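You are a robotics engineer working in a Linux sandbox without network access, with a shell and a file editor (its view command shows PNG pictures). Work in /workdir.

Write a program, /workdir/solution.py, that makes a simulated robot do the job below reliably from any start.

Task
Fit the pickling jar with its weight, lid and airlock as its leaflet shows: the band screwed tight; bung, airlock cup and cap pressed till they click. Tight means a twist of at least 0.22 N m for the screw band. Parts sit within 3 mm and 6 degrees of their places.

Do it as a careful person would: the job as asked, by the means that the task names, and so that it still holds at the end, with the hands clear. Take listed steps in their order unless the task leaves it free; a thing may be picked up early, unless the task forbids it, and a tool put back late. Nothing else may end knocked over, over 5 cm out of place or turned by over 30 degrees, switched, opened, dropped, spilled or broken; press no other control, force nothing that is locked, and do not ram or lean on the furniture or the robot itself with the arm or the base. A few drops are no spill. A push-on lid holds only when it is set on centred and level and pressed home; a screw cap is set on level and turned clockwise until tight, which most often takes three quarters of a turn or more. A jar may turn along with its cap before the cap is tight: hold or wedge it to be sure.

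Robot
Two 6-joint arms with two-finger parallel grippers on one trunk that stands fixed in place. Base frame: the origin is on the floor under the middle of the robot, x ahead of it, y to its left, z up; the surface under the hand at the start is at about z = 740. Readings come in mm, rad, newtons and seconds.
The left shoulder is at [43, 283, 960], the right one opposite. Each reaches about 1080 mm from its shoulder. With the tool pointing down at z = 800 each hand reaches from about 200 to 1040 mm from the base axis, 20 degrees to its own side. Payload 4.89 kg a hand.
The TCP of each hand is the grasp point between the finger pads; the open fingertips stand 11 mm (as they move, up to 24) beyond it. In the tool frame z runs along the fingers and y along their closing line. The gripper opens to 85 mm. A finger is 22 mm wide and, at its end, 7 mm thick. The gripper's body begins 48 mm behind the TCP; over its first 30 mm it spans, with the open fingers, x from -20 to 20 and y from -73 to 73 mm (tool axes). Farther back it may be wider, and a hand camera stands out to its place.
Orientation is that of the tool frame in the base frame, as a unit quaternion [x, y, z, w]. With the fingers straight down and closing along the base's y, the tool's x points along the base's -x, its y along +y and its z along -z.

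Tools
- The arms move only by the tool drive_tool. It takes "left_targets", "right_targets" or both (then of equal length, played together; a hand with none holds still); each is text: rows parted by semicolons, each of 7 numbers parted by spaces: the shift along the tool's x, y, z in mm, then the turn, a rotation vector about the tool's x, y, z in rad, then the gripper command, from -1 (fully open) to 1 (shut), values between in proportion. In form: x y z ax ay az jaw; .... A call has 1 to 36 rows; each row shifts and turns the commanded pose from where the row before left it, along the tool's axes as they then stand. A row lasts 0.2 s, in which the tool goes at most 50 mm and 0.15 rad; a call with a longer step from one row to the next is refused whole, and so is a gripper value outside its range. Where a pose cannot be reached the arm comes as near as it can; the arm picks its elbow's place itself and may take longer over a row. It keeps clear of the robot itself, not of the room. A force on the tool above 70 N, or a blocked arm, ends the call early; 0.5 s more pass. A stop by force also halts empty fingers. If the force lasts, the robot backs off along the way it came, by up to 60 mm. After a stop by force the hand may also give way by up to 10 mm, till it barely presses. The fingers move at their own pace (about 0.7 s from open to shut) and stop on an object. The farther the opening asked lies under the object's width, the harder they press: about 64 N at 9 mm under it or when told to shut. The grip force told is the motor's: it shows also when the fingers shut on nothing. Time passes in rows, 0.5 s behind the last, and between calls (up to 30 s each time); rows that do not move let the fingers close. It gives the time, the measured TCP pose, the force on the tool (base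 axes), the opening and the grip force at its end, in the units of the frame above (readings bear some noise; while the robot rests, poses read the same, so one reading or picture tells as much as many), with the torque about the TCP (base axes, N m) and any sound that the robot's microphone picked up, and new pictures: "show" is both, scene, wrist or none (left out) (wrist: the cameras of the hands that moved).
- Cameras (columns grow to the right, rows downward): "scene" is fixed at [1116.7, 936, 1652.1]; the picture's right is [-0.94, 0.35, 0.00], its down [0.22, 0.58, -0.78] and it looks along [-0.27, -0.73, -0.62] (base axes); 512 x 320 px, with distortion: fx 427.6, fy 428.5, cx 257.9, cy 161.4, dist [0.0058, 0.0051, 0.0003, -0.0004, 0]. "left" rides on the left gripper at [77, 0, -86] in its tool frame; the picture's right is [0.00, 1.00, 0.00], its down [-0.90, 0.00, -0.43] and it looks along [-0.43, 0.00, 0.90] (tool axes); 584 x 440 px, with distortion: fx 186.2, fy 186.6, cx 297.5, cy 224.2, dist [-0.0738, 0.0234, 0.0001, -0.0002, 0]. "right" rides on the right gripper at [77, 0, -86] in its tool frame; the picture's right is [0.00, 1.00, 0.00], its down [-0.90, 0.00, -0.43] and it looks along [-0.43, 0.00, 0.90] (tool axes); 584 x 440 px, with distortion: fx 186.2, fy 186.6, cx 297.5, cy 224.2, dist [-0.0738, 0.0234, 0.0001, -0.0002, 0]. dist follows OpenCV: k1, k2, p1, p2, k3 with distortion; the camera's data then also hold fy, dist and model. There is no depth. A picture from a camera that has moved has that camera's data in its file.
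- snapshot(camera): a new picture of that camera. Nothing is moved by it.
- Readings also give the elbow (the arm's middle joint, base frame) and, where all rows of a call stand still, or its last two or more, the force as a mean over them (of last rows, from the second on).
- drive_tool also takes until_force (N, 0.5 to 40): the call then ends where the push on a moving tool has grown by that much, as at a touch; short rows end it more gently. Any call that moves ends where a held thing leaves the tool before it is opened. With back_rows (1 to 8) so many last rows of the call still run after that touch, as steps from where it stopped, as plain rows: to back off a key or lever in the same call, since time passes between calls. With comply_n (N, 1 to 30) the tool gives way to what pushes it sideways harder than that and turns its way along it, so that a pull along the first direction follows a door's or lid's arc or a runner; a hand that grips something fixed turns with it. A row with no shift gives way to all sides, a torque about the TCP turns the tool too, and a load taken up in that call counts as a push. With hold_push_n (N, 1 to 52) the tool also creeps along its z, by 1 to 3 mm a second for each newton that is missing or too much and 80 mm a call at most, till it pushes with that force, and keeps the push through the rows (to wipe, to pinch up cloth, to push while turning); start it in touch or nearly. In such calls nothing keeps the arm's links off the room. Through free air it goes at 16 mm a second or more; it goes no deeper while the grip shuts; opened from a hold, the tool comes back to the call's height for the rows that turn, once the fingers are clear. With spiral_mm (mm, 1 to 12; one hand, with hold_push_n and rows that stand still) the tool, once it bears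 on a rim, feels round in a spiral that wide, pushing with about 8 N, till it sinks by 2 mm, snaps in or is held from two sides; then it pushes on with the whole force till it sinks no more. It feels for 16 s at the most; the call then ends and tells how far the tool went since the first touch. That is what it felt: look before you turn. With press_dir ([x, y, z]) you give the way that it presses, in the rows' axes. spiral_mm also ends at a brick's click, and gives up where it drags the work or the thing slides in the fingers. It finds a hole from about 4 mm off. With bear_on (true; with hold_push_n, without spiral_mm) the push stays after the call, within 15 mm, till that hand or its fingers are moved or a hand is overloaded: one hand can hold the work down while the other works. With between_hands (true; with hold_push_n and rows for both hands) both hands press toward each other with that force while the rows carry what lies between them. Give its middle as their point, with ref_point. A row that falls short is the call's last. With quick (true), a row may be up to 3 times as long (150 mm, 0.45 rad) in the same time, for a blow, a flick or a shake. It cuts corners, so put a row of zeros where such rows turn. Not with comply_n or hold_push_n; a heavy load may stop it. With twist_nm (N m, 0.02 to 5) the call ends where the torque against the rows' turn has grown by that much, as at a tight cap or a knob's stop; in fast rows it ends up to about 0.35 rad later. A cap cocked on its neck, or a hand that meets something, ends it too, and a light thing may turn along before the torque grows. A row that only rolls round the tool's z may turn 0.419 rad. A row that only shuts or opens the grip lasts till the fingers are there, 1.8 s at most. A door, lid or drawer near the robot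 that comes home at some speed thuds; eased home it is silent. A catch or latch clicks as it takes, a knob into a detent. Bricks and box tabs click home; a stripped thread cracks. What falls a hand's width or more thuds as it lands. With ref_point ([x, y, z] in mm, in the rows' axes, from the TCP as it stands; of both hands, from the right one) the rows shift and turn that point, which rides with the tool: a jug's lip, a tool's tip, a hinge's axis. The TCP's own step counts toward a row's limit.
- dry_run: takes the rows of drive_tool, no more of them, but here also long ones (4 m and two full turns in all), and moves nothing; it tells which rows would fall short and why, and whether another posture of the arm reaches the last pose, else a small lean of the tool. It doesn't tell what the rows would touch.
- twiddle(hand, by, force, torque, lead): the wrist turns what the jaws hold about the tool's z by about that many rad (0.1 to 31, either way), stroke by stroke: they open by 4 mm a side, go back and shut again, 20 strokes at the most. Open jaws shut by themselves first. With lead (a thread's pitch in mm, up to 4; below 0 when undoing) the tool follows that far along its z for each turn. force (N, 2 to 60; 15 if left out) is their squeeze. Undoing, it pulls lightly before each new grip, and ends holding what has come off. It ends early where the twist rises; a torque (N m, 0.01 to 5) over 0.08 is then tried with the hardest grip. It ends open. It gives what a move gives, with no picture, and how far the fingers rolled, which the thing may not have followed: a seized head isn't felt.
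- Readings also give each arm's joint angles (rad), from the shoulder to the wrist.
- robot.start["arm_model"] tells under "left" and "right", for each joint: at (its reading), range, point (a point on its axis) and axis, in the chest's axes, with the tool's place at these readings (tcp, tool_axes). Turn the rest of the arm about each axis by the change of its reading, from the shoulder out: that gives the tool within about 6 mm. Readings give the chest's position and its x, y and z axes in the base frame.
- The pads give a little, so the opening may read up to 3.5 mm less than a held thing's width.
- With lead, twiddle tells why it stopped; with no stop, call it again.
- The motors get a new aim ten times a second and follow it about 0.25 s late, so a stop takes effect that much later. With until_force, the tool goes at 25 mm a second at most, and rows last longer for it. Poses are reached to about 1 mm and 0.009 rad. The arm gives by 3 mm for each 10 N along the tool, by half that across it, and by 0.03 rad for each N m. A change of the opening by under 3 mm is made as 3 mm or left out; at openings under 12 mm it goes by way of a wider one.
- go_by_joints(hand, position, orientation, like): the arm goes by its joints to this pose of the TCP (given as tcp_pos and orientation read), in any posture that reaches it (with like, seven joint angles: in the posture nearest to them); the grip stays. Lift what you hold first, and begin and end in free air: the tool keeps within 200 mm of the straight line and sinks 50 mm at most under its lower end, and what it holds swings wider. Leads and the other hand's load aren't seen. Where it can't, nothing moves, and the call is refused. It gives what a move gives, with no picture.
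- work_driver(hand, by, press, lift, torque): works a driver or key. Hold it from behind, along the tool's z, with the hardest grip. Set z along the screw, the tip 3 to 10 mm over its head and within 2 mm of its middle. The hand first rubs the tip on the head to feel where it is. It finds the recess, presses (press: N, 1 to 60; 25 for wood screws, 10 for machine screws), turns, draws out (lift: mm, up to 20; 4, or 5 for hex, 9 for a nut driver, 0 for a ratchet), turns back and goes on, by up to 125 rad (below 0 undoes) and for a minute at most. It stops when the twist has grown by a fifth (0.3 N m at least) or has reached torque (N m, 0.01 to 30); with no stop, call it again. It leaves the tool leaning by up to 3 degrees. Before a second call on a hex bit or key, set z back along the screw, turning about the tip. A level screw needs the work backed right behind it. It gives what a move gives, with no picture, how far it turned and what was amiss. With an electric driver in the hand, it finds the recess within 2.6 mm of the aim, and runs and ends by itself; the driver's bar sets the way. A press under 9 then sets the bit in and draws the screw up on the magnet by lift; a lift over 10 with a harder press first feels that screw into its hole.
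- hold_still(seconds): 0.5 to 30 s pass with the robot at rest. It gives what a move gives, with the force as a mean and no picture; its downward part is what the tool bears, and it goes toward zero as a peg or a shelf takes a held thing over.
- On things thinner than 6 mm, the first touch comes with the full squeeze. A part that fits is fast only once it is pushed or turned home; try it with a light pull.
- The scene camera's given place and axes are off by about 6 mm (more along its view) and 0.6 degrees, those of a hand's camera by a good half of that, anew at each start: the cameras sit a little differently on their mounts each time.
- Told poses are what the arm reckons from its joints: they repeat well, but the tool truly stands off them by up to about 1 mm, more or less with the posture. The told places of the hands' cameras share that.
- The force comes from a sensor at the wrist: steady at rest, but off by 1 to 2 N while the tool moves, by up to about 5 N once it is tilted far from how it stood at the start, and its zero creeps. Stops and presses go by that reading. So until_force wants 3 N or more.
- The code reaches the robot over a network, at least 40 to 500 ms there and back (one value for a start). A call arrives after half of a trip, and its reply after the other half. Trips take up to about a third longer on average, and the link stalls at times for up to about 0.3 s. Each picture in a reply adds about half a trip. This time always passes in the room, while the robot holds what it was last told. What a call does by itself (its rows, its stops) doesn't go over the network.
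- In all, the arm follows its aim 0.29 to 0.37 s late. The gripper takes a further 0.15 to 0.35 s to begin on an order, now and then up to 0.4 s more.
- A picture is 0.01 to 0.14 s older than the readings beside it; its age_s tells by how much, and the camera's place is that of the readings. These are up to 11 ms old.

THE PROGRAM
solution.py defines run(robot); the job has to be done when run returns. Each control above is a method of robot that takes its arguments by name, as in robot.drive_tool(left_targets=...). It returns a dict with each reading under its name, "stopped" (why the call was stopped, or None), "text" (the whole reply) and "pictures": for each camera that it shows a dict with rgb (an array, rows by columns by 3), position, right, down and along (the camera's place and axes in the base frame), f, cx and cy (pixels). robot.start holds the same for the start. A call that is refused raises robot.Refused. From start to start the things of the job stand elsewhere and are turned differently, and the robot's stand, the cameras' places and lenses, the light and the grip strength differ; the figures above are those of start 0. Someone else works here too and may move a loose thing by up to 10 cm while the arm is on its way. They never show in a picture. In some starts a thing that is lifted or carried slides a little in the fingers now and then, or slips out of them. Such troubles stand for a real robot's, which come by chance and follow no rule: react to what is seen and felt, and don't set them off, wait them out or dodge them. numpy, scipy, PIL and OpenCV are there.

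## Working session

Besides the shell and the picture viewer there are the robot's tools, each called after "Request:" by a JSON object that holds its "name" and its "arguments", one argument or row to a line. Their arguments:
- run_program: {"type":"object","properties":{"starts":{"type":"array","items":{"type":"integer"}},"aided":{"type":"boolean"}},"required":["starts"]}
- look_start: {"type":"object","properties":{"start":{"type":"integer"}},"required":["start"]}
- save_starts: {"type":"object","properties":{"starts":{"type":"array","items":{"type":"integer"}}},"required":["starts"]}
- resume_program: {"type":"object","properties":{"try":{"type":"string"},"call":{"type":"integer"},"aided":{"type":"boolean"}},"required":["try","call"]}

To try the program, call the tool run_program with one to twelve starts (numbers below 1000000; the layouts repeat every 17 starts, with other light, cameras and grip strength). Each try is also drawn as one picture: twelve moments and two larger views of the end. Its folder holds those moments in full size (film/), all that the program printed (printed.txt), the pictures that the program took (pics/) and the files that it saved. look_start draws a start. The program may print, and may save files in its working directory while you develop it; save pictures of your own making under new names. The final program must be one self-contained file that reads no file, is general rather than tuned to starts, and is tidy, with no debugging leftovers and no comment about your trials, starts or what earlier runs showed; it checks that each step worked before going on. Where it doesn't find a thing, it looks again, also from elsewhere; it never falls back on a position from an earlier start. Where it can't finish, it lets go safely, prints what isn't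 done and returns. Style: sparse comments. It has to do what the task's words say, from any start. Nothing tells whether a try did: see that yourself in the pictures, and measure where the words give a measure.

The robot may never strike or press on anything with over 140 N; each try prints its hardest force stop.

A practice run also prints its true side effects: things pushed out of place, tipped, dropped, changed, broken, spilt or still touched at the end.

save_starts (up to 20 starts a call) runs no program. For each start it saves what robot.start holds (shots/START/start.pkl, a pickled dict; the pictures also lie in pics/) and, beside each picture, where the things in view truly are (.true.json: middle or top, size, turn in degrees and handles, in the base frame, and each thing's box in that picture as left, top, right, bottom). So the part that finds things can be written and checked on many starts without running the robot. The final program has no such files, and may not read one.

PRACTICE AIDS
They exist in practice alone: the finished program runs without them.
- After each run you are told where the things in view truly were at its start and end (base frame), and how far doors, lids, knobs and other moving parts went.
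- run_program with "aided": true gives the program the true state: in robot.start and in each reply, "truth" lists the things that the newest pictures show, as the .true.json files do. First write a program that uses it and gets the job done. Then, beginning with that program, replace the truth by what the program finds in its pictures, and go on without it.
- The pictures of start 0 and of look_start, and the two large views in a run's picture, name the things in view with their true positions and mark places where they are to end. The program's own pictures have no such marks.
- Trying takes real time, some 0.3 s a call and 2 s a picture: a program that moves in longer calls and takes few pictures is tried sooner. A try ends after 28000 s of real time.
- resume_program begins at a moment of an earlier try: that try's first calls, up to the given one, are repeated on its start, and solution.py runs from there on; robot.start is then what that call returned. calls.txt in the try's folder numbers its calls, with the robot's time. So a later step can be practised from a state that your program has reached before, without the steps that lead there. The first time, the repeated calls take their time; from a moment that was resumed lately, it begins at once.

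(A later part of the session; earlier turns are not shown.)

```bash
cd /workdir; cat src/c_kin.py src/d_view.py
```

```text
class Arm:
    """Kinematics of one arm with its elbow up, for arrays of poses or joints."""

    def __init__(self, side, model, chest):
        at, axis = np.array(model["point"]), np.array(model["axis"])
        self.inward = 1 if side == "right" else -1
        self.base = np.asarray(chest) + at[0]
        across = axis[1]

        def length(a, b):
            return norm(np.cross(b - a, across))

        self.upper, self.fore, self.wrist = length(at[1], at[3]), length(at[3], at[4]), length(at[5], at[6]) / 2 ** 0.5
        self.offset = (at[5] - at[0]) @ across
        self.hand = (np.array(model["tcp"]) - at[5]) @ np.array(model["tool_axes"])[2]
        limits = np.delete(np.array(model["range"]), 2, axis=0)
        self.low = np.maximum(limits[:, 0] + 0.12, [-9, -9, 0.22, -9, 0.3, -9])
        self.high = np.minimum(limits[:, 1] - 0.12, [9, 9, 9, 9, np.pi - 0.3, 9])

    def plane(self, first_joint):
        heading = self.inward * first_joint
        c, s, zero = np.cos(heading), np.sin(heading), np.zeros_like(heading)
        return np.stack([c, s, zero], -1), np.stack([-s, c, zero], -1)

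    def joints(self, poses):
        """Joint angles for the poses, and whether each is within reach."""
        x, z = poses[..., :3, 0], poses[..., :3, 2]
        centre = poses[..., :3, 3] - self.hand * z - self.base
        radius = np.maximum(np.hypot(centre[..., 0], centre[..., 1]), 150)
        q1 = self.inward * (np.arctan2(centre[..., 1], centre[..., 0]) - np.arcsin(self.offset / radius))
        out, across = self.plane(q1)
        link = unit(np.cross(z, across))
        wrist = centre - self.wrist * link
        r, h = (wrist * out).sum(-1), wrist[..., 2]
        bend = (r * r + h * h - self.upper ** 2 - self.fore ** 2) / (2 * self.upper * self.fore)
        q3 = np.arccos(np.clip(bend, -1, 1))
        q2 = np.arctan2(r, h) - np.arctan2(self.fore * np.sin(q3), self.upper + self.fore * np.cos(q3))
        q4 = q2 + q3 + np.arctan2(link[..., 2], (link * out).sum(-1))
        q5 = np.pi / 2 - self.inward * np.arcsin(np.clip((z * across).sum(-1), -1, 1))
        q6 = self.inward * np.arctan2((np.cross(link, -x) * z).sum(-1), (link * -x).sum(-1))
        q = np.stack([q1, q2, q3, q4, q5, q6], -1)
        return q, ((q > self.low) & (q < self.high)).all(-1)

    def chain(self, q):
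        out, across = self.plane(q[..., 0])
        a, b = q[..., 1, None], q[..., 1, None] + q[..., 2, None]
        pitch, swing, roll = q[..., 3, None] - b, q[..., 4, None], self.inward * q[..., 5, None]
        elbow = self.base + self.upper * (np.sin(a) * out + np.cos(a) * UP)
        wrist = elbow + self.fore * (np.sin(b) * out + np.cos(b) * UP)
        link = np.cos(pitch) * out + np.sin(pitch) * UP
        z = np.sin(swing) * np.cross(across, link) + self.inward * np.cos(swing) * across
        x = -np.cos(roll) * link - np.sin(roll) * np.cross(z, link)
        poses = np.zeros(q.shape[:-1] + (4, 4))
        place = wrist + self.offset * across + self.wrist * link + self.hand * z
        poses[..., :3, :] = np.stack([x, np.cross(z, x), z, place], -1)
        poses[..., 3, 3] = 1
        return poses, elbow, wrist, link, self.inward * across

    def poses(self, q):
        return self.chain(q)[0]

    def link_balls(self, q):
        """Centres and radii of balls that cover the arm up to the wrist."""
        _, elbow, wrist, link, inward = self.chain(q)
        balls = [(self.base + t * (elbow - self.base) + 138 * inward, 56) for t in np.arange(0.4, 1, 0.12)]
        balls += [(elbow + d * inward, 62) for d in (150, 95, 40, -10)]
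        balls += [(elbow + t * (wrist - elbow) + 7 * inward, 54 - 12 * t) for t in np.arange(0.12, 1, 0.1)]
        balls += [(wrist + d * inward, 43) for d in (-20, 20, 60, 100)]
        balls += [(wrist + abs(self.offset) * inward + d * link, 43) for d in (-25, 15, 55)]
        return np.stack([c for c, _ in balls], -2), np.array([r for _, r in balls], float)


def gripper_balls(opening):
    """Balls (x, y, z, radius) in the tool frame that cover the gripper and its camera."""
    tip, half = fingertip(opening), opening / 2
    balls = [(0, 0, z, 41) for z in (-270, -235, -200, -165, -130)]
    balls += [(83, 0, -98, 21), (55, 0, -116, 14), (-42, 0, -90, 17), (-42, 0, -110, 17), (0, 0, -70, 24)]
    for s in (-1, 1):
        balls += [(x, s * (half + 3.5), tip - 4, 4) for x in (-7.5, 0, 7.5)]
        balls += [(x, s * (half + 6), tip - z, 6.5) for x in (-5, 5) for z in (12, 23, 34)]
        balls += [(0, s * (half + 14), tip - 48, 16), (0, s * (half / 2 + 33), tip - 66, 20),
                  (0, s * (half / 5 + 46), tip - 90, 21), (0, s * 25, -82, 24)]
    return np.array(balls, float)


class View:
    """One picture with its camera; for a hand's camera also the tool's pose and the convex bodies that it carries."""

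    def __init__(self, picture, mount=np.eye(4), tool=None, bodies=()):
        self.picture, self.rgb = picture, picture["rgb"].astype(np.float32)
        self.told = frame(picture["position"], np.column_stack([picture[k] for k in ("right", "down", "along")]))
        self.pose, self.tool, self.bodies = self.told @ mount, tool, bodies
        self.focal = np.array([picture["f"], picture.get("fy", picture["f"])])
        self.centre = np.array([picture["cx"], picture["cy"]])
        self.dist = np.array(picture.get("dist", np.zeros(5)), float)

    def project(self, points):
        local = (points - self.pose[:3, 3]) @ self.pose[:3, :3]
        x, y = np.moveaxis(np.clip(local[..., :2] / np.maximum(local[..., 2:], 1e-3), -2.2, 2.2), -1, 0)
        (k1, k2, p1, p2, k3), r = self.dist, x * x + y * y
        gain = 1 + r * (k1 + r * (k2 + r * k3))
        bent = [x * gain + 2 * p1 * x * y + p2 * (r + 2 * x * x), y * gain + p1 * (r + 2 * y * y) + 2 * p2 * x * y]
        return np.stack(bent, -1) * self.focal + self.centre

    def rays(self, pixels):
        """Directions through the pixels, in the camera's frame."""
        flat = ((np.asarray(pixels, float) - self.centre) / self.focal).reshape(-1, 1, 2)
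        flat = cv2.undistortPointsIter(flat, np.eye(3), self.dist, None, None, (cv2.TERM_CRITERIA_COUNT, 20, 0))[:, 0]
        return unit(np.column_stack([flat, np.ones(len(flat))]))

    @staticmethod
    def sample(image, pixels):
        flat = np.asarray(pixels, np.float32).reshape(-1, 2)
        padded = np.pad(flat, ((0, -len(flat) % 256), (0, 0))).reshape(-1, 256, 2)
        values = cv2.remap(image, padded, None, cv2.INTER_LINEAR)
        return values.reshape(-1, *image.shape[2:])[:len(flat)].reshape(pixels.shape[:-1] + image.shape[2:])

    def cover(self, *bodies):
        """A mask of what convex bodies, given by their corners, cover."""
        mask = np.zeros(self.rgb.shape[:2], np.uint8)
        for corners in bodies:
            lines = np.linspace(corners[:, None], corners[None], 4).reshape(-1, 3)
            lines = lines[(lines - self.pose[:3, 3]) @ self.pose[:3, 2] > 5]
            if len(lines):
                cv2.fillConvexPoly(mask, cv2.convexHull(np.round(self.project(lines)).astype(np.int32)), 1)
        return mask

    @cached_property
    def open(self):
        """1 where the gripper does not hide the scene."""
        mask = self.cover(*[carry(self.tool, corners) for corners in self.bodies])
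        mask[[0, -1]] = mask[:, [0, -1]] = 1
        return (1 - cv2.dilate(mask, np.ones((5, 5), np.uint8))).astype(np.float32)

    def shows(self, points):
        return self.sample(self.open, self.project(points)) > 0.9

    @cached_property
    def colours(self):
        """Logarithms of red over green, blue over green, and green."""
        mix = np.array([[1, -1, 0], [0, -1, 1], [0, 1, 0]], np.float32)
        return np.log(cv2.GaussianBlur(self.rgb, (0, 0), 0.8) + 8) @ mix.T

    @cached_property
    def tones(self):
        """Brightness and two colour differences, in which edges are looked for."""
        mix = np.array([[0.33, 0.34, 0.33], [0.9, -0.9, 0], [0.35, 0.35, -0.7]], np.float32)
        return cv2.GaussianBlur(self.rgb @ mix.T, (0, 0), 0.7)

    def grain_of(self, tones):
        """The doubled direction across the edge at each pixel, of length near 1 where it is distinct."""
        gx, gy = (cv2.Sobel(tones, -1, *order, scale=1 / 8) for order in ((1, 0), (0, 1)))
        tensor = np.stack([(gx * gx - gy * gy).sum(-1), 2 * (gx * gy).sum(-1), (gx * gx + gy * gy).sum(-1)], -1)
        tensor = cv2.GaussianBlur(tensor, (0, 0), 0.6)
        return tensor[..., :2] / (tensor[..., 2:] + self.faint ** 2)

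    @cached_property
    def grain(self):
        return self.grain_of(self.tones) * self.open[..., None]

    @cached_property
    def faint(self):
        """The slope of an edge that only just stands out of the noise."""
        slopes = norm(self.tones[:, 2:] - self.tones[:, :-2], axis=-1) / 2
        return max(2.5 * np.percentile(slopes[self.open[:, 1:-1] > 0], 40), 3.0)

    def nearest_edges(self, pixels, normals, reach):
        """How far along each normal the likeliest edge lies, and how distinct it is."""
        steps = np.arange(-2 * reach - 1.5, 2 * reach + 1.6, 0.5)
        along = np.arange(-1, 2)[:, None, None, None] * normals[:, None, ::-1] * [1, -1]
        lines = self.sample(self.tones, pixels[:, None] + steps[:, None] * normals[:, None] + along).mean(0)
        slope = norm(lines[:, 2:] - lines[:, :-2], axis=-1)
        before, peak, after = slope[:, :-2], slope[:, 1:-1], slope[:, 2:]
        places = steps[2:-2] + 0.25 * (before - after) / np.minimum(before - 2 * peak + after, -1e-6)
        merit = ((peak > before) & (peak >= after)) * np.sqrt(peak) * np.exp(-0.5 * (steps[2:-2] / reach) ** 2)
        best = np.arange(len(pixels)), merit.argmax(1)
        found = merit[best] > 0
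        return places[best] * found, found * peak[best] ** 2 / (peak[best] ** 2 + 2 * self.faint ** 2)


def gripper_hulls(opening):
    """Convex pieces of the gripper, as corners in the tool frame."""
    tip, half = fingertip(opening), opening / 2
    sections = [(11, [(half, tip), (half + 7, tip), (half + 12.5, tip - 8), (half + 14, tip - 38), (half, tip - 38)]),
                (19, [(half + 1, tip - 37), (half + 16, tip - 35), (24, -62), (4, -62)]),
                (14, [(half + 6, tip - 40), (half + 20, tip - 33), (half / 2 + 54, tip - 72), (62, -90), (20, -70)]),
                (37, [(0, -68), (42, -68), (42, -100), (0, -100)]), (19, [(0, -48), (26, -48), (26, -70), (0, -70)])]
    return [np.array([(x, s * y, z) for x in (-depth, depth) for y, z in outline])
            for s in (-1, 1) for depth, outline in sections]


def find_mount(views):
    """How a hand's camera truly sits, relative to its told place, from features that several views share."""
    sift, spots = cv2.SIFT_create(900, contrastThreshold=0.015), []
    for view in views:
        mask = cv2.erode(view.open.astype(np.uint8), np.ones((13, 13), np.uint8))
        points, marks = sift.detectAndCompute(view.rgb.mean(-1).astype(np.uint8), mask)
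        spots.append((view.rays([np.array(p.pt) - 0.25 for p in points]), marks))
    pairs = []
    for (a, (rays_a, marks_a)), (b, (rays_b, marks_b)) in combinations(zip(views, spots), 2):
        matches = cv2.BFMatcher().knnMatch(marks_a, marks_b, k=2)
        near = [(m.queryIdx, m.trainIdx) for m, n in matches if m.distance < 0.7 * n.distance]
        if len(near) > 10:
            i, j = np.array(near).T
            pairs.append((a.told, b.told, rays_a[i], rays_b[j]))

    def misses(change):
        mount, errors = frame(change[:3], rotation(change[3:] / 500)), []
        for a, b, rays_a, rays_b in pairs:
            a, b = a @ mount, b @ mount
            rays_a, rays_b, base = rays_a @ a[:3, :3].T, rays_b @ b[:3, :3].T, unit(b[:3, 3] - a[:3, 3])
            across_a, across_b = np.cross(rays_a, base), np.cross(rays_b, base)
            errors.append((across_a * rays_b).sum(1) / np.sqrt((across_a ** 2 + across_b ** 2).sum(1) + 1e-3))
        return np.concatenate(errors + [change / 2000]) * views[0].focal[0]

    change = np.zeros(6)
    for scale in (2, 0.6, 0.25):
        change = optimize.least_squares(misses, change, loss="cauchy", f_scale=scale).x
    return frame(change[:3], rotation(change[3:] / 500))
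```

```bash
cd /workdir; cat src/e_fit.py src/e_table.py
```

```text
def visible_edges(part, pose, view, others=(), spacing=2.5):
    """Points on the edges of a part that a view shows, in the part's frame, with their pixels and normals."""
    eye = carry(inv(pose), view.pose[:3, 3])
    step = spacing * norm(eye) / view.focal[0]
    heading, lines = np.arctan2(eye[1], eye[0]), []
    for r, z in part.rims:
        count = max(int(2 * np.pi * r / step), 6)
        turn = heading + np.arange(count) * 2 * np.pi / count
        lines.append([(r + 0 * turn, turn + ahead, z + 0 * turn) for ahead in (0, 0.02)])
    for (r0, z0), (r1, z1) in part.flanks:
        grazing = (r0 + (r1 - r0) * (eye[2] - z0) / (z1 - z0)) / max(np.hypot(*eye[:2]), 1e-3)
        count = int((z1 - z0) * np.hypot(*unit(eye)[:2]) / step)
        if abs(grazing) < 1 and count:
            share = np.tile((np.arange(count) + 0.5) / count, 2)
            turn = heading + np.repeat([-1, 1], count) * np.arccos(grazing)
            lines.append([(r0 + (r1 - r0) * s, turn, z0 + (z1 - z0) * s) for s in (share, share + 0.02)])
    r, turn, z = np.moveaxis(np.concatenate(lines, -1), 1, 0)
    points, ahead = np.stack([r * np.cos(turn), r * np.sin(turn), z], -1)
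    pixels = view.project(carry(pose, points))
    normals = unit(view.project(carry(pose, ahead)) - pixels)[:, ::-1] * [1, -1]
    sight = points[:, None] + unit(eye - points)[:, None] * np.arange(1, 75, 1.5)[:, None]
    seen = (view.sample(view.open, pixels) > 0.9) & (part.distance(sight).min(1) > -0.45)
    for other in others:
        if not other.clear:
            seen &= other.distance(carry(inv(other.pose) @ pose, 2 * sight - points[:, None] - 0.5)).min(1) > -0.3
    return points[seen], pixels[seen], normals[seen]


def freedom(shift, turn=(0, 0, 0), axes=np.eye(3)):
    """How far a part may be from its supposed pose: along and about the axes."""
    return np.kron(np.eye(2), axes) * np.concatenate([shift, turn])


def match_edges(part, pose, view, others, reach):
    """A function of the part's pose that tells how far its edges miss those in the view."""
    points, pixels, normals = visible_edges(part, pose, view, others)
    if not len(points):
        return lambda pose: np.zeros(0)
    offsets, weights = view.nearest_edges(pixels, normals, reach)

    def misses(pose):
        error = ((view.project(carry(pose, points)) - pixels) * normals).sum(1) - offsets
        return np.sign(error) * np.sqrt(weights * np.log1p((error / (0.45 * reach)) ** 2))

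    return misses


def fit_edges(part, pose, views, slack, others=(), reaches=(2.5, 1.6, 1.1, 0.9)):
    """The pose near the given one at which the part's edges lie best on those in the views."""
    pivot = carry(pose, UP * part.height / 2)

    def moved(change):
        shift, turn = np.split(slack @ change, 2)
        return frame(pivot + shift, rotation(turn)) @ shifted(pose, -pivot)

    change = np.zeros(6)
    for reach in reaches:
        matches = [match_edges(part, moved(change), view, others, reach) for view in views]
        change = optimize.least_squares(lambda c: np.concatenate([c] + [misses(moved(c)) for misses in matches]),
                                        change, max_nfev=8, x_scale="jac").x
    return moved(change)


def doubled(normals):
    """The directions with their angles doubled, so that opposite ones are alike."""
    x, y = np.moveaxis(normals, -1, 0)
    return np.stack([x * x - y * y, 2 * x * y], -1)


def edge_scores(part, pose, views, shifts, others=()):
    """For each shift of the part, how well its edges agree with the views, from about 0 to 1."""
    total, count = np.zeros(len(shifts)), 0
    for view in views:
        points, _, normals = visible_edges(part, pose, view, others)
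        if len(points):
            grain = view.sample(view.grain, view.project(carry(pose, points) + shifts[:, None]))
            total += (grain * doubled(normals)).sum((1, 2))
            count += len(points)
    return total / max(count, 20)


def agreement(part, pose, views, others=()):
    """How well a part at that pose explains the views, by its edges and its colour."""
    score = edge_scores(part, pose, views, np.zeros((1, 3)), others)[0]
    pixels = np.vstack([view.colours[view.cover(carry(pose, part.skin())) * view.open > 0] for view in views])
    if part.colour and len(pixels):
        mismatch = np.percentile(norm((pixels - part.colour) * [1.5, 1, 0], axis=1), 25)
        score -= max(mismatch - (0.4 if part.clear else 0.17), 0)
    return score


def match_resting(part, poses, views, shifts, others):
    """Tries each pose at all shifts and fits the likeliest; returns the best score and pose.

    Upside down, a hollow part shows all the edges that it shows upright, and more; so a near tie tells that it is.
    """
    scores = np.array([edge_scores(part, pose, views, shifts, others) for pose in poses])
    favour, fits = -0.035 if part.lifted else 0.03, []
    scores += favour * np.array(poses)[:, 2:3, 2]
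    for i in np.argsort(-scores.max(1))[:4]:
        if scores[i].max() > 0.7 * scores.max() or not fits:
            pose = shifted(poses[i], shifts[scores[i].argmax()])
            pose = fit_edges(part, pose, views, freedom((2, 2, 1), (0.03, 0.03, 0.1)), others)
            if angle_between(pose[:3, 2], UP) < 0.09:
                pose = frame(carry(pose, UP * part.centre) - UP * part.centre)
                pose = fit_edges(part, pose, views, freedom((1, 1, 0.5)), others, (1.1, 0.9))
            fits.append((agreement(part, pose, views, others), pose))
    return max(fits, key=lambda fit: fit[0] + favour * fit[1][2, 2])


def match_level(part, pose, views, others, reach):
    """The best score and pose of a part that may have moved sideways."""
    shifts = lattice((int(reach / 1.5),) * 2 + (0,), 1.5)
    pose = shifted(pose, shifts[edge_scores(part, pose, views, shifts, others).argmax()])
    pose = fit_edges(part, pose, views, freedom((1, 1, 0)), others, (1.6, 1.1, 0.9))
    return agreement(part, pose, views, others), pose


def match_held(part, hold, before, after):
    """How far a held part has slid along the fingers between two views, and how alike its edges then look."""
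    points, _, normals = visible_edges(part, before.tool @ hold, before, spacing=1.5)
    slides = np.arange(-48, 49) / 4
    pixels = before.project(carry(before.tool, carry(hold, points) + slides[:, None, None] * UP))
    offsets, weights = before.nearest_edges(pixels[48], normals, 1.2)
    pixels += offsets[:, None] * normals

    def features(view, pixels):
        across = view.sample(view.tones, pixels[..., None, :] + np.linspace(-3.2, 3.2, 9)[:, None] * normals[:, None])
        slopes = norm(np.diff(across, axis=-2), axis=-1)
        strength = (view.sample(view.grain, pixels) * doubled(normals)).sum(-1) * slopes[..., 3:5].mean(-1) ** 0.3
        slopes -= slopes.mean(-1, keepdims=True)
        return strength @ weights ** 2, slopes / np.sqrt((slopes ** 2).sum(-1, keepdims=True) + view.faint ** 2)

    (strength, profiles), (strengths, tried) = features(before, pixels[48]), features(after, pixels)
    scores = 0.6 * strengths / (strength + 1) + 0.4 * (tried * profiles).sum((1, 2)) / ((profiles ** 2).sum() + 1)
    best = (scores - 0.004 * abs(slides) - 0.03 * (slides != 0)).argmax()
    return slides[best], scores[best]
class Table:
    """What stands on the table, as far as it has been seen."""

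    LEAFLET = np.array([(96.5, 0), (-37, 265), (-96.5, 0)])
    LEAFLET_WIDTH = 420
    TRAY = 100  # half its width
    STEP = 3
    GRID = np.moveaxis(np.mgrid[450.0:1200:STEP, -690:691:STEP, :1], 0, -1)[:, :, 0]

    def __init__(self):
        self.parts, self.sockets = make_parts(), make_sockets()
        self.jar = self.parts[0]
        self.stack = [self.jar]
        self.leaflet, self.trays = None, []
        self.heaps, self.bumps = [], []
        self.sought_in_vain = {part: [] for part in self.parts}

    def others(self, but):
        return [thing for thing in self.parts + self.sockets if thing.pose is not None and thing is not but]

    def leaflet_distance(self, points):
        local = carry(inv(self.leaflet), points)
        front, top, back = self.LEAFLET
        faces = [(local[..., ::2] - a) @ unit([(b - a)[1], (a - b)[0]]) for a, b in ((front, top), (top, back))]
        beside = np.maximum(abs(local[..., 1]) - self.LEAFLET_WIDTH / 2, 0)
        return np.hypot(beside, np.maximum(np.max(faces + [local[..., 2] - top[1]], 0), 0))

    def distance(self, points, but=None):
        """How far each point is from the nearest thing."""
        distance = self.leaflet_distance(points) - 5
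        for past in self.past_trays(points):
            beside, above = np.maximum(abs(past + 2) - 2, 0), np.maximum(points[..., 2] - TRAY_RIM, 0)
            distance = np.minimum(distance, np.hypot(beside, above))
        for thing in self.others(but):
            distance = np.minimum(distance, thing.distance(carry(inv(thing.pose), points)))
        for cloud in filter(len, (self.heaps, self.bumps)):
            distance = np.minimum(distance, cKDTree(cloud).query(points, distance_upper_bound=80)[0])
        return distance

    def find_leaflet(self, views):
        """Places the sheet so that it is white just inside its border and not just outside."""
        front, top, _ = np.insert(self.LEAFLET, 1, 0, axis=1)
        length, side = norm(top - front), self.LEAFLET_WIDTH / 2
        papers = [np.exp(-(view.colours[..., :2] ** 2).sum(-1) / 0.04) * (view.colours[..., 2] > 4.3) * view.open
                  for view in views]
        best = np.array([520.0, 0, 0])
        for step, counts in ((16, (13, 20, 6)), (6, (4, 4, 4)), (2, (4, 4, 4))):
            tries = best + lattice(counts, (step, step, step / 250))
            turns, scores = Rotation.from_rotvec(tries[:, 2:] * UP).as_matrix(), 0
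            for sign in (1, -1):
                margin = sign * (step + 6)
                border = [(s * (side - margin), t * length) for s in (-1, 1) for t in np.linspace(0.05, 0.95, 7)]
                border += [(s * side, t) for s in np.linspace(-0.95, 0.95, 8) for t in (margin, length - margin)]
                points = [front + [0, y, 0] + t * (top - front) / length for y, t in border]
                points += [(x, s * (side - margin), 0) for s in (-1, 1) for x in np.linspace(-70, 80, 12)]
                points = np.array(points) @ turns.transpose(0, 2, 1) + (tries * [1, 1, 0] + TABLE * UP)[:, None]
                for view, paper in zip(views, papers):
                    scores += sign * view.sample(paper, view.project(points)).mean(1)
            best = tries[scores.argmax()]
        if scores.max() > 0.05 * len(views):
            self.leaflet = turned(best[2], (*best[:2], TABLE))

    def find_trays(self, views):
        """Looks for the two square rims in a map of edges as from straight above."""
        points, grain, total = self.GRID + TRAY_RIM * UP, 0, 1e-3
        for view in views:
            weight = (view.shows(points) * (300 / norm(points - view.pose[:3, 3], axis=-1)) ** 3)[..., None]
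            grain, total = grain + weight * view.grain_of(view.sample(view.tones, view.project(points))), total + weight
        grain = (grain / total).astype(np.float32)
        normals = np.array([(1, 0), (0, 1), (-1, 0), (0, -1)])[:, None]
        rim = (self.TRAY - 2) * (normals + np.linspace(-0.85, 0.85, 9)[:, None] * normals[..., ::-1])

        def scores(tries, image):
            c, s = np.cos(tries[:, 2]), np.sin(tries[:, 2])
            turns = np.moveaxis(np.array([[c, s], [-s, c]]), -1, 0)[:, None]
            cells = (rim @ turns + tries[:, None, None, :2] - self.GRID[0, 0, :2]) / self.STEP
            sides = (View.sample(image, cells[..., ::-1]) * doubled((normals @ turns)[..., ::-1])).sum(-1).mean(-1)
            return np.sort(sides)[:, :3].mean(1)

        tries = lattice((28, 56, 13), (8, 8, 0.06)) + [780, 0, 0]
        blurred = cv2.GaussianBlur(grain, (0, 0), 1)
        merits = np.concatenate([scores(some, blurred) for some in np.array_split(tries, 20)])
        self.trays = []
        for _ in range(2):
            best = tries[merits.argmax()]
            merits[norm((tries - best)[:, :2], axis=1) < 180] = 0
            near = best + lattice((8, 8, 7), (1, 1, 0.008))
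            fine = scores(near, grain)
            if fine.max() > 0.45:
                x, y, turn = near[fine.argmax()]
                self.trays.append(turned(turn, (x, y, 0)))

    def past_trays(self, points):
        """For each tray, how far outside it each point lies as seen from above."""
        return [abs(carry(inv(tray), points)[..., :2]).max(-1) - self.TRAY for tray in self.trays]

    def floor(self, point):
        """The point on the table or a tray that lies under the given one."""
        return np.array([*point[:2], TRAY_FLOOR if any(past < 0 for past in self.past_trays(point)) else TABLE])

    @staticmethod
    def agreed(views, images, points, share=0.5):
        """A quantile of what the images show at the points, over the views that show them from near by."""
        values = np.array([view.sample(image, view.project(points)) for view, image in zip(views, images)])
        ranges = np.array([norm(points - view.pose[:3, 3], axis=-1) for view in views])
        ranges[~np.array([view.shows(points) for view in views])] = np.inf
        values[~(ranges < ranges.min(0) + 200)] = np.inf
        values.sort(0)
        picks = (share * np.isfinite(values).sum(0)).astype(int)
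        return np.nan_to_num(np.take_along_axis(values, picks[None], 0)[0], posinf=0)

    def overhead(self, views):
        """The colours just over the table as from straight above, and how they differ from the wood round them."""
        points = self.GRID + (TABLE + 18) * UP
        colours = self.agreed(views, [view.colours for view in views], points)
        wood = np.median(colours[(abs(points[..., :2] - [830, 0]) < [150, 400]).all(-1) & (colours[..., 2] > 0)], 0)
        colours[(self.leaflet_distance(points) < 3) | (colours[..., 2] == 0)] = wood
        around = cv2.resize(ndimage.median_filter(colours[::5, ::5], (11, 11, 1)), colours.shape[1::-1])
        return colours - around * UP, colours - around

    def map_obstacles(self, views):
        """Notes coloured heaps that are none of the parts."""
        points = self.GRID[::4, ::4, None] + np.arange(TABLE + 12, TABLE + 135, 12)[:, None] * UP
        tints = [abs(view.colours @ np.array([0.89, 0.46, 0], np.float32)) for view in views]
        labels = ndimage.label((self.agreed(views, tints, points, 0.1) > 0.15) & (self.distance(points) > 14))[0]
        footprints = np.bincount(labels[..., 0].ravel())
        self.heaps = points[np.isin(labels, np.nonzero(footprints[1:] > 30)[0] + 1)]

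    def likely_spots(self, part, overhead):
        """Places where a patch of the part's size and colour stands out, with the colour's mismatch."""
        blur = np.array([1, 1, 0]) * min(part.radius, 36) / 2.2 / self.STEP
        colours, contrast = (ndimage.gaussian_filter(m, blur) for m in overhead)
        mismatch = norm((colours - part.colour) * [1.5, 1, 0.5], axis=-1)
        merit = np.minimum(norm(contrast * [1, 1, 0.5], axis=-1), 0.25) - mismatch
        merit -= 0.0015 * np.maximum(abs(self.GRID[..., :2] - [800, 0]) - [230, 430], 0).sum(-1)
        peaks = merit == ndimage.maximum_filter(merit, 7)
        spots = self.GRID[peaks] + (TABLE + 18) * UP
        free = self.distance(spots, part) > 5
        for other in self.others(part):
            free &= norm((spots - other.middle)[:, :2], axis=1) > other.radius * (other.tilt < 0.4)
        return [(self.floor(spots[i]), mismatch[peaks][i]) for i in np.argsort(-merit[peaks]) if free[i]][:8]

    def find(self, part, views, overhead, unlikely):
        """Looks for a part all over the table; at the unlikely places it must match better."""
        shifts = lattice([int(3 + part.radius ** 2 / 100)] * 2 + [1], (2.4, 2.4, 4))
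        best = (0.36, None)
        for spot, mismatch in self.likely_spots(part, overhead):
            if best[0] < 0.6 - mismatch / 2:
                around = spot + lattice((1, 1, 1), 15 + part.radius / 2) + part.centre * UP
                near = sorted(views, key=lambda v: norm(v.pose[:3, 3] - spot) - 500 * v.shows(around).mean())[:4]
                score, pose = match_resting(part, shifted(part.rests, spot), near, shifts, self.others(part))
                score -= 0.08 * sum(norm(carry(pose, UP * part.height / 2) - place) < 15 for place in unlikely)
                best = max(best, (score - mismatch / 2, pose), key=lambda fit: fit[0])
        if best[1] is not None:
            self.place(part, best[1])

    def take_stock(self, views):
        """Finds the jar and the loose parts anew, the most distinct first; what is not found has no pose."""
        unlikely = {part: places + [other.middle for other in self.others(part)]
                    for part, places in self.sought_in_vain.items()}
        for thing in self.parts + self.sockets:
            thing.pose = None
        self.heaps, self.bumps = [], []
        self.find_trays(views)
        overhead, named = self.overhead(views), {part.name: part for part in self.parts}
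        for part in map(named.get, ("jar", "bell", "bung", "cap", "follower", "lid", "weight", "band", "cup")):
            if part is self.jar or part not in self.stack:
                self.find(part, views, overhead, unlikely[part])
        self.map_obstacles(views)

    def place(self, part, pose):
        """Notes a part's pose; what is fitted moves with the jar, and what nearly rests on the floor does so."""
        if part in self.stack:
            for fitted in self.stack:
                fitted.pose = frame((*carry(pose, UP * part.height)[:2], fitted.seat))
            return
        centre = carry(pose, UP * part.centre)
        rest = min(part.rests, key=lambda rest: abs(rest[2, 2] - pose[2, 2]))
        rest = turned(np.arctan2(*pose[1::-1, 2]) - np.arctan2(*rest[1::-1, 2]), self.floor(centre)) @ rest
        near = angle_between(rest[:3, 2], pose[:3, 2]) < 0.09 and abs(carry(rest, UP * part.centre) - centre)[2] < 6.5
        part.pose = rest if near else pose

    def measure(self, part, views):
        """Corrects a part's pose from close views; returns its pose as seen, or None if it is not there."""
        centre, others, least = carry(part.pose, UP * part.centre), self.others(part), part.least
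        if part in self.stack:
            score, pose = match_level(part, part.pose, views, others, 12)
        elif centre[2] < TABLE + 70:
            poses = [part.pose, *shifted(part.rests, self.floor(centre))]
            score, pose = match_resting(part, poses, views, lattice((6, 6, 1), (2, 2, 3)), others)
        else:
            if part.seat + part.height < self.jar.top[2]:
                (score, pose), least = match_level(part, frame((*centre[:2], part.seat)), views, others, 6), 0.28
            else:
                upright = frame(centre - UP * part.centre)
                score, pose = match_resting(part, [upright], views, lattice((5, 5, 4), 2), others)
            if score < part.least + 0.1:
                astray = self.match_on_jar(part, views)
                if astray[0] > max(score, part.least) + 0.13:
                    score, pose = astray
        if score < least:
            self.sought_in_vain[part].append(part.middle)
            return None
        self.place(part, pose)
        return pose

    def match_on_jar(self, part, views):
        """The best score and pose of a part that may have come to rest anywhere on the jar."""
        top = max((fitted.top for fitted in self.stack), key=lambda top: top[2])
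        sunk = [frame((*top[:2], z)) for z in np.arange(part.entered, top[2], 5)]
        poses = [*shifted(part.rests + part.leanings, top), *sunk]
        return match_resting(part, poses, views, lattice((12, 12, 0), 2.4), self.others(part))

    def confirm(self, part, view):
        """Tells whether one more view shows the part where it is thought to be, unless the gripper hides it."""
        if view.shows(carry(part.pose, part.skin())).mean() < 0.5:
            return True
        score, pose = match_level(part, part.pose, [view], self.others(part), 7.5)
        return score > 0.35 and norm(pose - part.pose) < 3.5

    def find_sockets(self, part, views):
        """Notes the tray's sockets near a part, where they may be in the fingers' way."""
        spot = frame((*part.middle[:2], TRAY_FLOOR))
        for socket in self.sockets:
            socket.pose = None
        for socket in self.sockets:
            shifts = lattice((32, 32, 0), 1.6)
            shifts = shifts[self.distance(spot[:3, 3] + shifts + socket.height * UP) > socket.radius - 3]
            if len(shifts):
                score, pose = match_resting(socket, [spot], views, shifts, ())
                socket.pose = pose if score > 0.5 else None

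    def bare_spots(self, part, near):
        """A few clear places for the part, not far from that point."""
        spots, best = lattice((12, 30, 0), 10) + [760, 0, TABLE], []
        room = np.min([self.distance(spots + z * UP, part) for z in (15, 70)], 0)
        cost = np.maximum(85 - room, 0) + 0.08 * norm(spots - near, axis=1)
        for _ in range(3):
            best.append(self.floor(spots[cost.argmin()]))
            cost[norm(spots - best[-1], axis=1) < 130] = np.inf
        return best
```

```bash
cd /workdir; cat src/f_hand.py
```

```text
class Hand:
    """One arm with its gripper and camera."""

    MARGIN = 18

    def __init__(self, job, side):
        self.job, self.side = job, side
        self.sign = 1 if side == "left" else -1
        self.arm = Arm(side, job.reading["arm_model"][side], job.reading["chest position"])
        self.opening = FULL_OPENING
        self.load = self.grip = self.hold = self.sight = self.other = None
        self.mount = np.eye(4)
        self.tare()

    def read(self, name):
        return np.array(self.job.reading[f"{self.side}_{name}"], float)

    @property
    def pose(self):
        return frame(self.read("tcp_pos"), Rotation.from_quat(self.read("orientation")).as_matrix())

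    @property
    def joints(self):
        return np.delete(self.read("joint angles"), 2)

    @property
    def force(self):
        return self.read("wrist_force") - self.zero[0]

    @property
    def torque(self):
        return self.read("torque") - self.zero[1]

    def tare(self):
        self.zero = self.read("wrist_force"), self.read("torque")

    def look(self, at_load=False):
        picture = self.job.robot.snapshot(camera=self.side)["pictures"][self.side]
        load = [carry(self.hold, self.load.skin())] if self.load and not at_load else []
        return View(picture, self.mount, self.pose, gripper_hulls(self.read("grip_width")) + load)

    def send(self, rows, **options):
        """Plays the rows and tells whether they were stopped."""
        jaw = np.clip(1 - (self.opening + 0.5) / 43, -1, 1)
        for first in range(0, len(rows), 36):
            text = ";".join(" ".join(f"{v:.5f}" for v in (*row, jaw)) for row in rows[first:first + 36])
            reply = self.job.reading = self.job.robot.drive_tool(**{f"{self.side}_targets": text}, **options)
            self.job.heard += str(reply.get("heard", ""))
            if self.load and "held thing" in (reply["stopped"] or ""):
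                part, self.load = self.load, None
                part.pose = self.pose @ self.hold
                raise Lost(f"the {part.name} left the fingers")
            if reply["stopped"]:
                return True
        return False

    def follow(self, poses, pace=40, **options):
        """Goes through the poses in straight lines, at most pace mm a row."""
        rows, here = [], self.pose
        for pose in poses:
            shift, turn = pose[:3, 3] - here[:3, 3], rotation_vector(here[:3, :3].T @ pose[:3, :3])
            count = int(max(norm(shift) / pace, norm(turn) / 0.145)) + 1
            shift, turn = shift @ here[:3, :3] / count, turn / count
            rows += [(*(shift @ rotation(turn * i)), *turn) for i in range(count)]
            here = pose
        return self.send(rows, **options)

    def move(self, *poses, pace=40):
        stopped = self.follow(poses, pace)
        if stopped or norm(self.pose[:3, 3] - poses[-1][:3, 3]) > 12:
            raise Trouble(f"the {self.side} arm was held up")

    def shift(self, by, pace=40, **options):
        return self.follow([shifted(self.pose, by)], pace, **options)

    def settle(self, pose, pace=40):
        """Goes to the pose and trims what is left of the error."""
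        for _ in range(4):
            self.move(pose, pace=pace)
            if norm((self.pose - pose)[:2, 3]) < 0.4:
                break

    def bear(self, force):
        """Moves up or down until the hand presses with that force."""
        floor = self.pose[2, 3] - 4
        for _ in range(5):
            missing = force - self.force[2]
            if abs(missing) < 1.5 + force / 10 or (missing > 0 and self.pose[2, 3] < floor):
                break
            self.shift(-0.48 * missing * UP, 3)

    def set_opening(self, opening):
        self.opening = min(opening, FULL_OPENING)
        self.send([np.zeros(6)])

    def close_on(self, grip):
        """Shuts the fingers and tells whether they found the width that they should."""
        self.grip = grip
        self.set_opening(grip.width - 10)
        return self.opening + 1.2 < self.read("grip_width") < grip.width + 2.5

    def balls(self, poses, opening, points=()):
        """Centres and radii of balls that cover the arm, the gripper and points in the tool frame."""
        balls = np.vstack([gripper_balls(opening), np.pad(np.reshape(points, (-1, 3)), ((0, 0), (0, 1)))])
        centres = np.einsum("...ij,nj->...ni", poses[..., :3, :3], balls[:, :3]) + poses[..., None, :3, 3]
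        links, link_radii = self.arm.link_balls(self.arm.joints(poses)[0])
        return np.concatenate([centres, links], -2), np.concatenate([balls[:, 3], link_radii + 6])

    def room(self, poses, alone=False):
        """The clearance of arm and load at each pose; alone, the other arm does not count."""
        centres, radii = self.balls(poses, self.opening, carry(self.hold, self.load.skin()) if self.load else ())
        distance = self.job.table.distance(centres, self.load or self.other.load)
        distance = np.minimum(distance, centres[..., 2] - TABLE - 15)
        return ((distance if alone else np.minimum(distance, self.other.distance(centres))) - radii).min(-1)

    def lowest(self, poses):
        """The height of the lowest point of fingers and load at each pose."""
        centres, radii = self.balls(poses, self.opening, carry(self.hold, self.load.skin()) if self.load else ())
        return (centres[..., 2] - radii).min(-1)

    def can_stand(self, poses):
        return self.arm.joints(poses)[1] & (self.room(poses) > 14)

    def strain(self, q):
        """A cost for joint angles far from the present ones or near the wrist's dead point."""
        return norm(q - self.joints, axis=-1) + 20 * np.maximum(abs(q[..., 4] - np.pi / 2) - 0.8, 0)

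    def distance(self, points):
        """How far each point is from this arm, with a wide berth."""
        body = carry(self.pose, [(0, 0, z) for z in range(-270, 1, 45)] + [CAMERA[:3, 3]])
        centres = np.vstack([self.arm.link_balls(self.joints)[0], body])
        return cKDTree(centres).query(points, distance_upper_bound=200)[0] - 85

    def waypoints(self, pose):
        """Reachable joint angles at and over a pose."""
        inward = unit((self.arm.base - pose[:3, 3]) * [1, 1, 0])
        shifts = [np.zeros(3), -40 * pose[:3, 2], -90 * pose[:3, 2] + 40 * UP]
        shifts += [up * UP + back * inward for up in (35, 80, 140, 210, 290) for back in (0, up / 2)]
        q, reachable = self.arm.joints(np.array([shifted(pose, s) for s in shifts]))
        return [q[0]] + list(q[1:][reachable[1:]])

    def route(self, goal):
        """The shortest clear way to the goal over a few waypoints, as poses."""
        first, last = self.waypoints(self.pose), self.waypoints(goal)
        high = self.arm.joints(np.array([frame((x, self.sign * 280, 1130), DOWN) for x in (600, 780)]))[0]
        nodes = np.array(first + last + list(high))
        places = self.arm.poses(nodes)[:, :3, 3]
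        a, b = 0, len(first)
        ends = np.clip(self.room(np.array([self.pose, goal])), -3, 8) - 2

        def length(i, j):
            return max(norm(places[i] - places[j]), 260 * abs(nodes[i] - nodes[j]).max())

        def stretch(i, j, step):
            return self.arm.poses(np.linspace(nodes[i], nodes[j], int(length(i, j) / step) + 2))

        @cache
        def clear(i, j):
            poses = stretch(i, j, 12)
            wanted = [end + 0.15 * norm(poses[:, :3, 3] - places[k], axis=1) for end, k in zip(ends, (a, b))]
            return (self.room(poses) >= np.minimum(np.min(wanted, 0), self.MARGIN)).all()

        ways = [list(dict.fromkeys([a, i, *via, j, b])) for i in range(b) for j in range(b, b + len(last))
                for via in ([], [len(nodes) - 2], [len(nodes) - 1])]
        for way in sorted(ways, key=lambda way: sum(length(*pair) + 5 for pair in pairwise(way))):
            if all(clear(*pair) for pair in pairwise(way)):
                return [pose for pair in pairwise(way) for pose in stretch(*pair, 33)][1:]
        raise Trouble(f"no clear way for the {self.side} arm")

    def travel(self, goal):
        self.move(*self.route(goal), pace=48)

    def park(self):
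        rest = frame((520, self.sign * 520, 1090), DOWN)
        if norm(self.pose - rest) > 10:
            self.travel(rest)
```

```bash
cd /workdir; sed -n 1,250p src/g_job.py
```

```text
class Job:
    """The steps of the leaflet."""

    TIGHT, PITCH = 0.36, 4
    BACK = frame(-130 * UP)
    STANDING = (0, -10, 10, -20, 20, -30, 30, -40)
    LYING = (-45, -60, -75, -90, 90, 75, 60, 45)
    NUDGES = [0.65 * k ** 0.5 * np.array([np.cos(2.4 * k), np.sin(2.4 * k)]) for k in range(18)]
    STATIONS = [(800, 260, 960, yaw, 0) for yaw in (2.2, 1.1, 0, -1.1, -2.2)]
    STATIONS += [(780, 120, 970, 0, -0.2), (900, 160, 950, 0, 0.35), (780, 410, 950, 0, 0)]

    def __init__(self, robot):
        self.robot, self.reading, self.heard = robot, robot.start, ""
        self.table = Table()
        self.jar, *self.parts = self.table.parts
        self.follower, self.weight, self.lid, self.band, self.bung, self.cup, self.bell, self.cap = self.parts
        self.base = dict(zip(self.parts, [self.jar] * 3 + [self.lid] * 2 + [self.bung] + [self.cup] * 2))
        self.hands = left, right = Hand(self, "left"), Hand(self, "right")
        left.other, right.other = right, left
        self.surveys = 0

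    def locate_leaflet(self):
        """The leaflet is the one tall thing in the arms' way; it is looked for from above."""
        views = {hand: [] for hand in self.hands}
        for y in (330, 250):
            for hand in self.hands:
                hand.move(shifted(hand.pose, UP * max(1080 - hand.pose[2, 3], 0)))
                for x, z, lean in ((720, 1090, -0.15), (860, 1080, 0.15)):
                    hand.move(frame((x, hand.sign * y, z), tool_axes(0, lean)))
                    views[hand].append(hand.look())
            self.table.find_leaflet(sum(views.values(), [View(self.robot.start["pictures"]["scene"])]))
            if self.table.leaflet is not None:
                return views
        raise Trouble("the leaflet is not in sight")

    def survey(self):
        """Looks over the whole table, each time from other places; the first time it also calibrates the cameras."""
        first = self.table.leaflet is None
        views = self.locate_leaflet() if first else {hand: [] for hand in self.hands}
        top = max(part.seat + part.height for part in self.parts[:len(self.table.stack)])
        shift = np.array([(0, 0, 0), (-45, 50, 0), (20, -45, 0)][self.surveys % 3]) + max(top - 920, 0) * UP
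        self.surveys += 1
        for hand in self.hands:
            hand.other.park()
            hand.set_opening(FULL_OPENING)
            for *place, yaw, lean in self.STATIONS:
                pose = frame((place + shift) * [1, hand.sign, 1], tool_axes(hand.sign * yaw, lean))
                if hand.can_stand(pose):
                    hand.travel(pose)
                    views[hand].append(hand.look())
            if first:
                hand.mount = find_mount(views[hand])
        views = [View(v.picture, hand.mount, v.tool, v.bodies) for hand in self.hands for v in views[hand]]
        if first:
            self.table.find_leaflet(views)
        self.table.take_stock(views)

    def inspect(self, hand, part, axes):
        """Measures a part from two sides, if possible with the tool's axes as given; returns the views."""
        hand.other.park()
        views = []
        for side in (-1, 1):
            rays = [(side * u, v, 1) for u, v in ((0.3, -0.35), (0.6, -0.1), (0, -0.5), (0.75, 0.15), (0.6, -0.6))]
            spots = [carry(CAMERA, distance * unit(ray)) for distance in (135, 160, 190, 240) for ray in rays]
            turns = [axes] + [tool_axes(yaw, lean) for lean in (0, -0.4, 0.4) for yaw in (0, 1.6, -1.6, 2.7, -2.7)]
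            poses = np.array([frame(part.top - turn @ spot, turn) for turn in turns for spot in spots])
            clear = hand.can_stand(poses) & (hand.lowest(poses) > part.top[2] + 5)
            for view in views:
                clear &= unit((poses @ CAMERA)[:, :3, 3] - part.top) @ unit(view.pose[:3, 3] - part.top) < np.cos(0.35)
            if clear.any():
                hand.travel(poses[clear.argmax()])
                views.append(hand.look())
        seen = self.table.measure(part, views) if views else None
        if seen is None:
            raise Lost(f"the {part.name} is not where it was")
        if len(views) > 1 and not part.clear:
            # A resting part's height is known, so what is seen of it trims the camera's place.
            hand.mount = shifted(hand.mount, 0.5 * carry(seen - part.pose, UP * part.centre)[2] * CAMERA[2, :3])
        return views

    def look_at(self, part):
        self.inspect(min(self.hands, key=lambda hand: norm(hand.arm.base - part.top)), part, DOWN)

    def offset(self, part):
        """How far the part is from the jar's axis."""
        return norm((part.middle - self.jar.top)[:2])

    def is_on(self, part):
        """Whether the part has found its way onto the jar, fastened or not."""
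        level = part.tilt < (0.35 if part is self.bung else 0.12)
        return level and self.offset(part) < 6 and part.pose[2, 3] < part.entered + 2.5

    def options(self, hand, part, at, hold, opening):
        """Tool poses all round a part that rests at a pose, and what each costs."""
        poses = at @ np.array([turned(k * np.pi / 18) for k in range(36)]) @ inv(hold)
        rise = max(part.entry + 22 - at[2, 3], 30) if at[2, 3] > TABLE + 80 else 45
        path = np.array([shifted(poses, share * rise * UP) for share in (0, 0.4, 1)])
        centres, radii = hand.balls(path, opening)
        room = (self.table.distance(centres, part) - radii).min(-1)
        floor = min(carry(at, part.skin())[:, 2].min(), TRAY_FLOOR)
        height = (centres[0, ..., 2] - np.where(radii > 10, radii + 24, radii)).min(-1) - floor
        (q, *_), reachable = hand.arm.joints(path)
        lean = np.arccos(np.clip(-poses[:, 2, 2], -1, 1))
        cost = 2 * np.maximum(10 - room.min(0), 0) + 0.5 * np.maximum(25 - room[-1], 0)
        cost += 10 * lean * (1 + lean) + 6 * np.maximum(-poses[:, 2, 0], 0) + 25 * abs(poses[:, 2, 1]) + hand.strain(q)
        return poses, np.where(reachable.all(0) & (room.min(0) > 0) & (height > 1), cost, np.inf)

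    def choose(self, part, at, grip, leans, hands, then=None):
        """The best cost, hand and tool pose for a part at that pose; the hold must also suit the pose then."""
        best = np.inf, None, None
        for hand in hands:
            for hold in map(grip.hold, leans):
                poses, cost = self.options(hand, part, at, hold, grip.opening)
                if then is not None and cost.min() < best[0]:
                    cost = cost + self.options(hand, part, then, hold, grip.width + 5)[1].min()
                if cost.min() < best[0]:
                    best = cost.min(), hand, poses[cost.argmin()]
        return best

    def reach_for(self, part, grip, leans, opening, then=None):
        """Brings the best hand over the part; returns it and its pose at the part."""
        _, hand, pose = self.choose(part, part.pose, grip, leans, self.hands, then)
        if hand:
            hand.set_opening(opening)
            views = self.inspect(hand, part, pose[:3, :3])
            if self.is_on(part):
                part.pose = frame(part.middle - UP * part.height / 2)
            elif part.top[2] < TABLE + 80:
                self.table.find_sockets(part, views)
            _, hand, pose = self.choose(part, part.pose, grip, leans, [hand], then)
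        if not hand:
            raise Cramped(f"no hand can get at the {part.name}")
        hand.travel(shifted(pose, 30 * UP if pose[2, 3] > TABLE + 80 else 45 * UP))
        return hand, pose

    def grasp(self, part, grip, leans, then=None):
        """Closes a hand on the part and returns that hand."""
        hand, pose = self.reach_for(part, grip, leans, grip.opening, then)
        above = carry(part.pose, part.skin())[:, 2].max() - carry(part.pose, UP * grip.height)[2] + grip.inset + 4
        for gap, pace in ((above, 10), (0, 2.5)):
            if hand.follow([shifted(pose, gap * UP)], pace, until_force=4):
                tips = [(0, s * (hand.opening / 2 + 4), fingertip(hand.opening) - 2) for s in (-1, 1)]
                self.table.bumps.extend(carry(pose, tips))
                raise Trouble(f"the fingers met something at the {part.name}")
            if gap and not self.table.confirm(part, hand.look()):
                raise Trouble(f"the {part.name} has been moved")
        hand.settle(pose)
        hand.tare()
        if not hand.close_on(grip):
            raise Trouble(f"the fingers missed the {part.name}")
        hand.hold = inv(hand.pose) @ part.pose
        hand.hold[1, 3] = 0
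        return hand

    def pick(self, part, grip, leans, then=None):
        """Lifts the part in a hold that suits its next pose; returns the hand."""
        hand = self.grasp(part, grip, leans, then)
        part.pose, hand.sight = hand.pose @ hand.hold, hand.look()
        if not self.table.confirm(part, hand.sight):
            raise Trouble(f"the {part.name} sits badly in the fingers")
        hand.load, part.lifted = part, True
        hand.move(shifted(hand.pose, 45 * UP), pace=15)
        return hand

    def check_hold(self, hand):
        """Notes and returns how far the load has slid along the fingers."""
        part, view = hand.load, hand.look(at_load=True)
        slide, score = match_held(part, hand.hold, hand.sight, view)
        if part.clear and score < 0.42:
            return 0  # it hardly shows against some backgrounds, so touch has to tell
        if score < 0.33:
            raise Trouble(f"the {part.name} has shifted in the fingers")
        if slide:
            hand.hold, hand.sight = shifted(hand.hold, slide * UP), view
        return slide

    def release(self, hand, part):
        """Opens only a little at first, so that the fingers guide the part as it settles."""
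        hand.load, part.pose = None, hand.pose @ hand.hold
        for play in (2.2, hand.grip.slack):
            hand.set_opening(hand.grip.width + play)
        hand.move(shifted(hand.pose, UP * (part.height - hand.grip.height + 28)), pace=12)

    def set_down(self, hand, *goals):
        """Lowers the load until it rests, at the handiest of those poses."""
        poses, costs = zip(*[self.options(hand, hand.load, goal, hand.hold, hand.grip.opening) for goal in goals])
        pose = np.concatenate(poses)[np.argmin(costs)]
        hand.travel(shifted(pose, 45 * UP))
        hand.move(shifted(pose, 14 * UP), pace=10)
        hand.shift(-24 * UP, 1.5, until_force=3.5)
        self.release(hand, hand.load)

    def leans(self, pose):
        return self.STANDING if pose[2, 2] > 0.8 else self.LYING

    def meeting(self, giver, hold):
        """Poses over the table at which one hand offers its load and the other takes it in that hold."""
        taker = giver.other
        mine, theirs = gripper_balls(giver.grip.opening), gripper_balls(taker.opening)
        links = [giver.hold @ turned(k * np.pi / 36) @ inv(hold) for k in range(72)]
        radii = mine[:, 3:] + theirs[:, 3]
        gaps = np.array([(cdist(mine[:, :3], carry(link, theirs[:, :3])) - radii).min() for link in links])
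        links = np.array(links)[gaps == ndimage.maximum_filter(gaps, 45, mode="wrap")]
        turns = [tool_axes(-giver.sign * (1.57 + yaw), 1.1 + lean) @ rotation(roll * UP)
                 for yaw, lean, roll in lattice((3, 3, 8), (0.3, 0.15, 0.37))]
        offers = np.array([frame((x, 0, z), turn) for turn in turns for x in (680, 780) for z in (1050, 1150)])
        pairs = np.stack([np.repeat(offers, len(links), 0), (offers[:, None] @ links).reshape(-1, 4, 4)], 1)
        cost = 0
        for hand, poses in zip((giver, taker), pairs.swapaxes(0, 1)):
            (q, q_back), reachable = hand.arm.joints(np.array([poses, poses @ self.BACK]))
            facing = hand.sign * poses[:, 1, 2] < -0.3
            cost = cost + np.where(reachable.all(0) & facing, hand.strain(q) + 10 * abs(q - q_back).max(1), np.inf)
        for offer, take in pairs[np.argsort(cost)[:np.isfinite(cost).sum()]]:
            if all(hand.room(np.array([pose, pose @ self.BACK]), alone=True).min() > 20
                   for hand, pose in ((giver, offer), (taker, take))):
                return offer, take
        raise Trouble("the hands cannot meet")

    def pass_over(self, giver, grip, lean=-30):
        """Passes the load to the other hand, which is returned."""
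        part, taker = giver.load, giver.other
        taker.set_opening(grip.width + 20)
        offer, take = self.meeting(giver, grip.hold(lean))
        giver.travel(offer)
        taker.travel(take @ self.BACK)
        take = shifted(take, self.check_hold(giver) * offer[:3, 2])
        taker.move(take @ frame(-25 * UP), pace=20)
        taken = not taker.follow([take], 2.5, until_force=5) and taker.close_on(grip)
        if taken:
            taker.load, taker.hold, giver.load = part, inv(taker.pose) @ giver.pose @ giver.hold, None
        idle = giver if taken else taker
        idle.set_opening((giver.grip if taken else grip).width + 14)
        idle.move(idle.pose @ self.BACK, pace=20)
        idle.park()
        if not taken:
            raise Trouble(f"the {taker.side} hand missed the {part.name}")
        return taker

    def stand_up(self, part):
        """Takes a part by its foot, passes it to the other hand and sets it down upright."""
        hand = self.pass_over(self.pick(part, part.foot_grip, (180, 160, -160, 115, -115, 90, -90)), part.grip)
        goals = [frame(spot) for spot in self.table.bare_spots(part, (760, hand.sign * 150, TABLE))]
        part.pose = goals[0]
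        self.set_down(hand, *goals)

    def lay_clear(self, part, seat):
        """Moves a part that can't go straight to the jar to a bare spot, in a pose from which it can."""
        grip, leans, rests = part.grip, self.leans(part.pose), part.rests[:1]
        if part is self.cup:
            grip, leans, rests = part.foot_grip, (-90, 90, -135, 135), part.rests[1::3]
```

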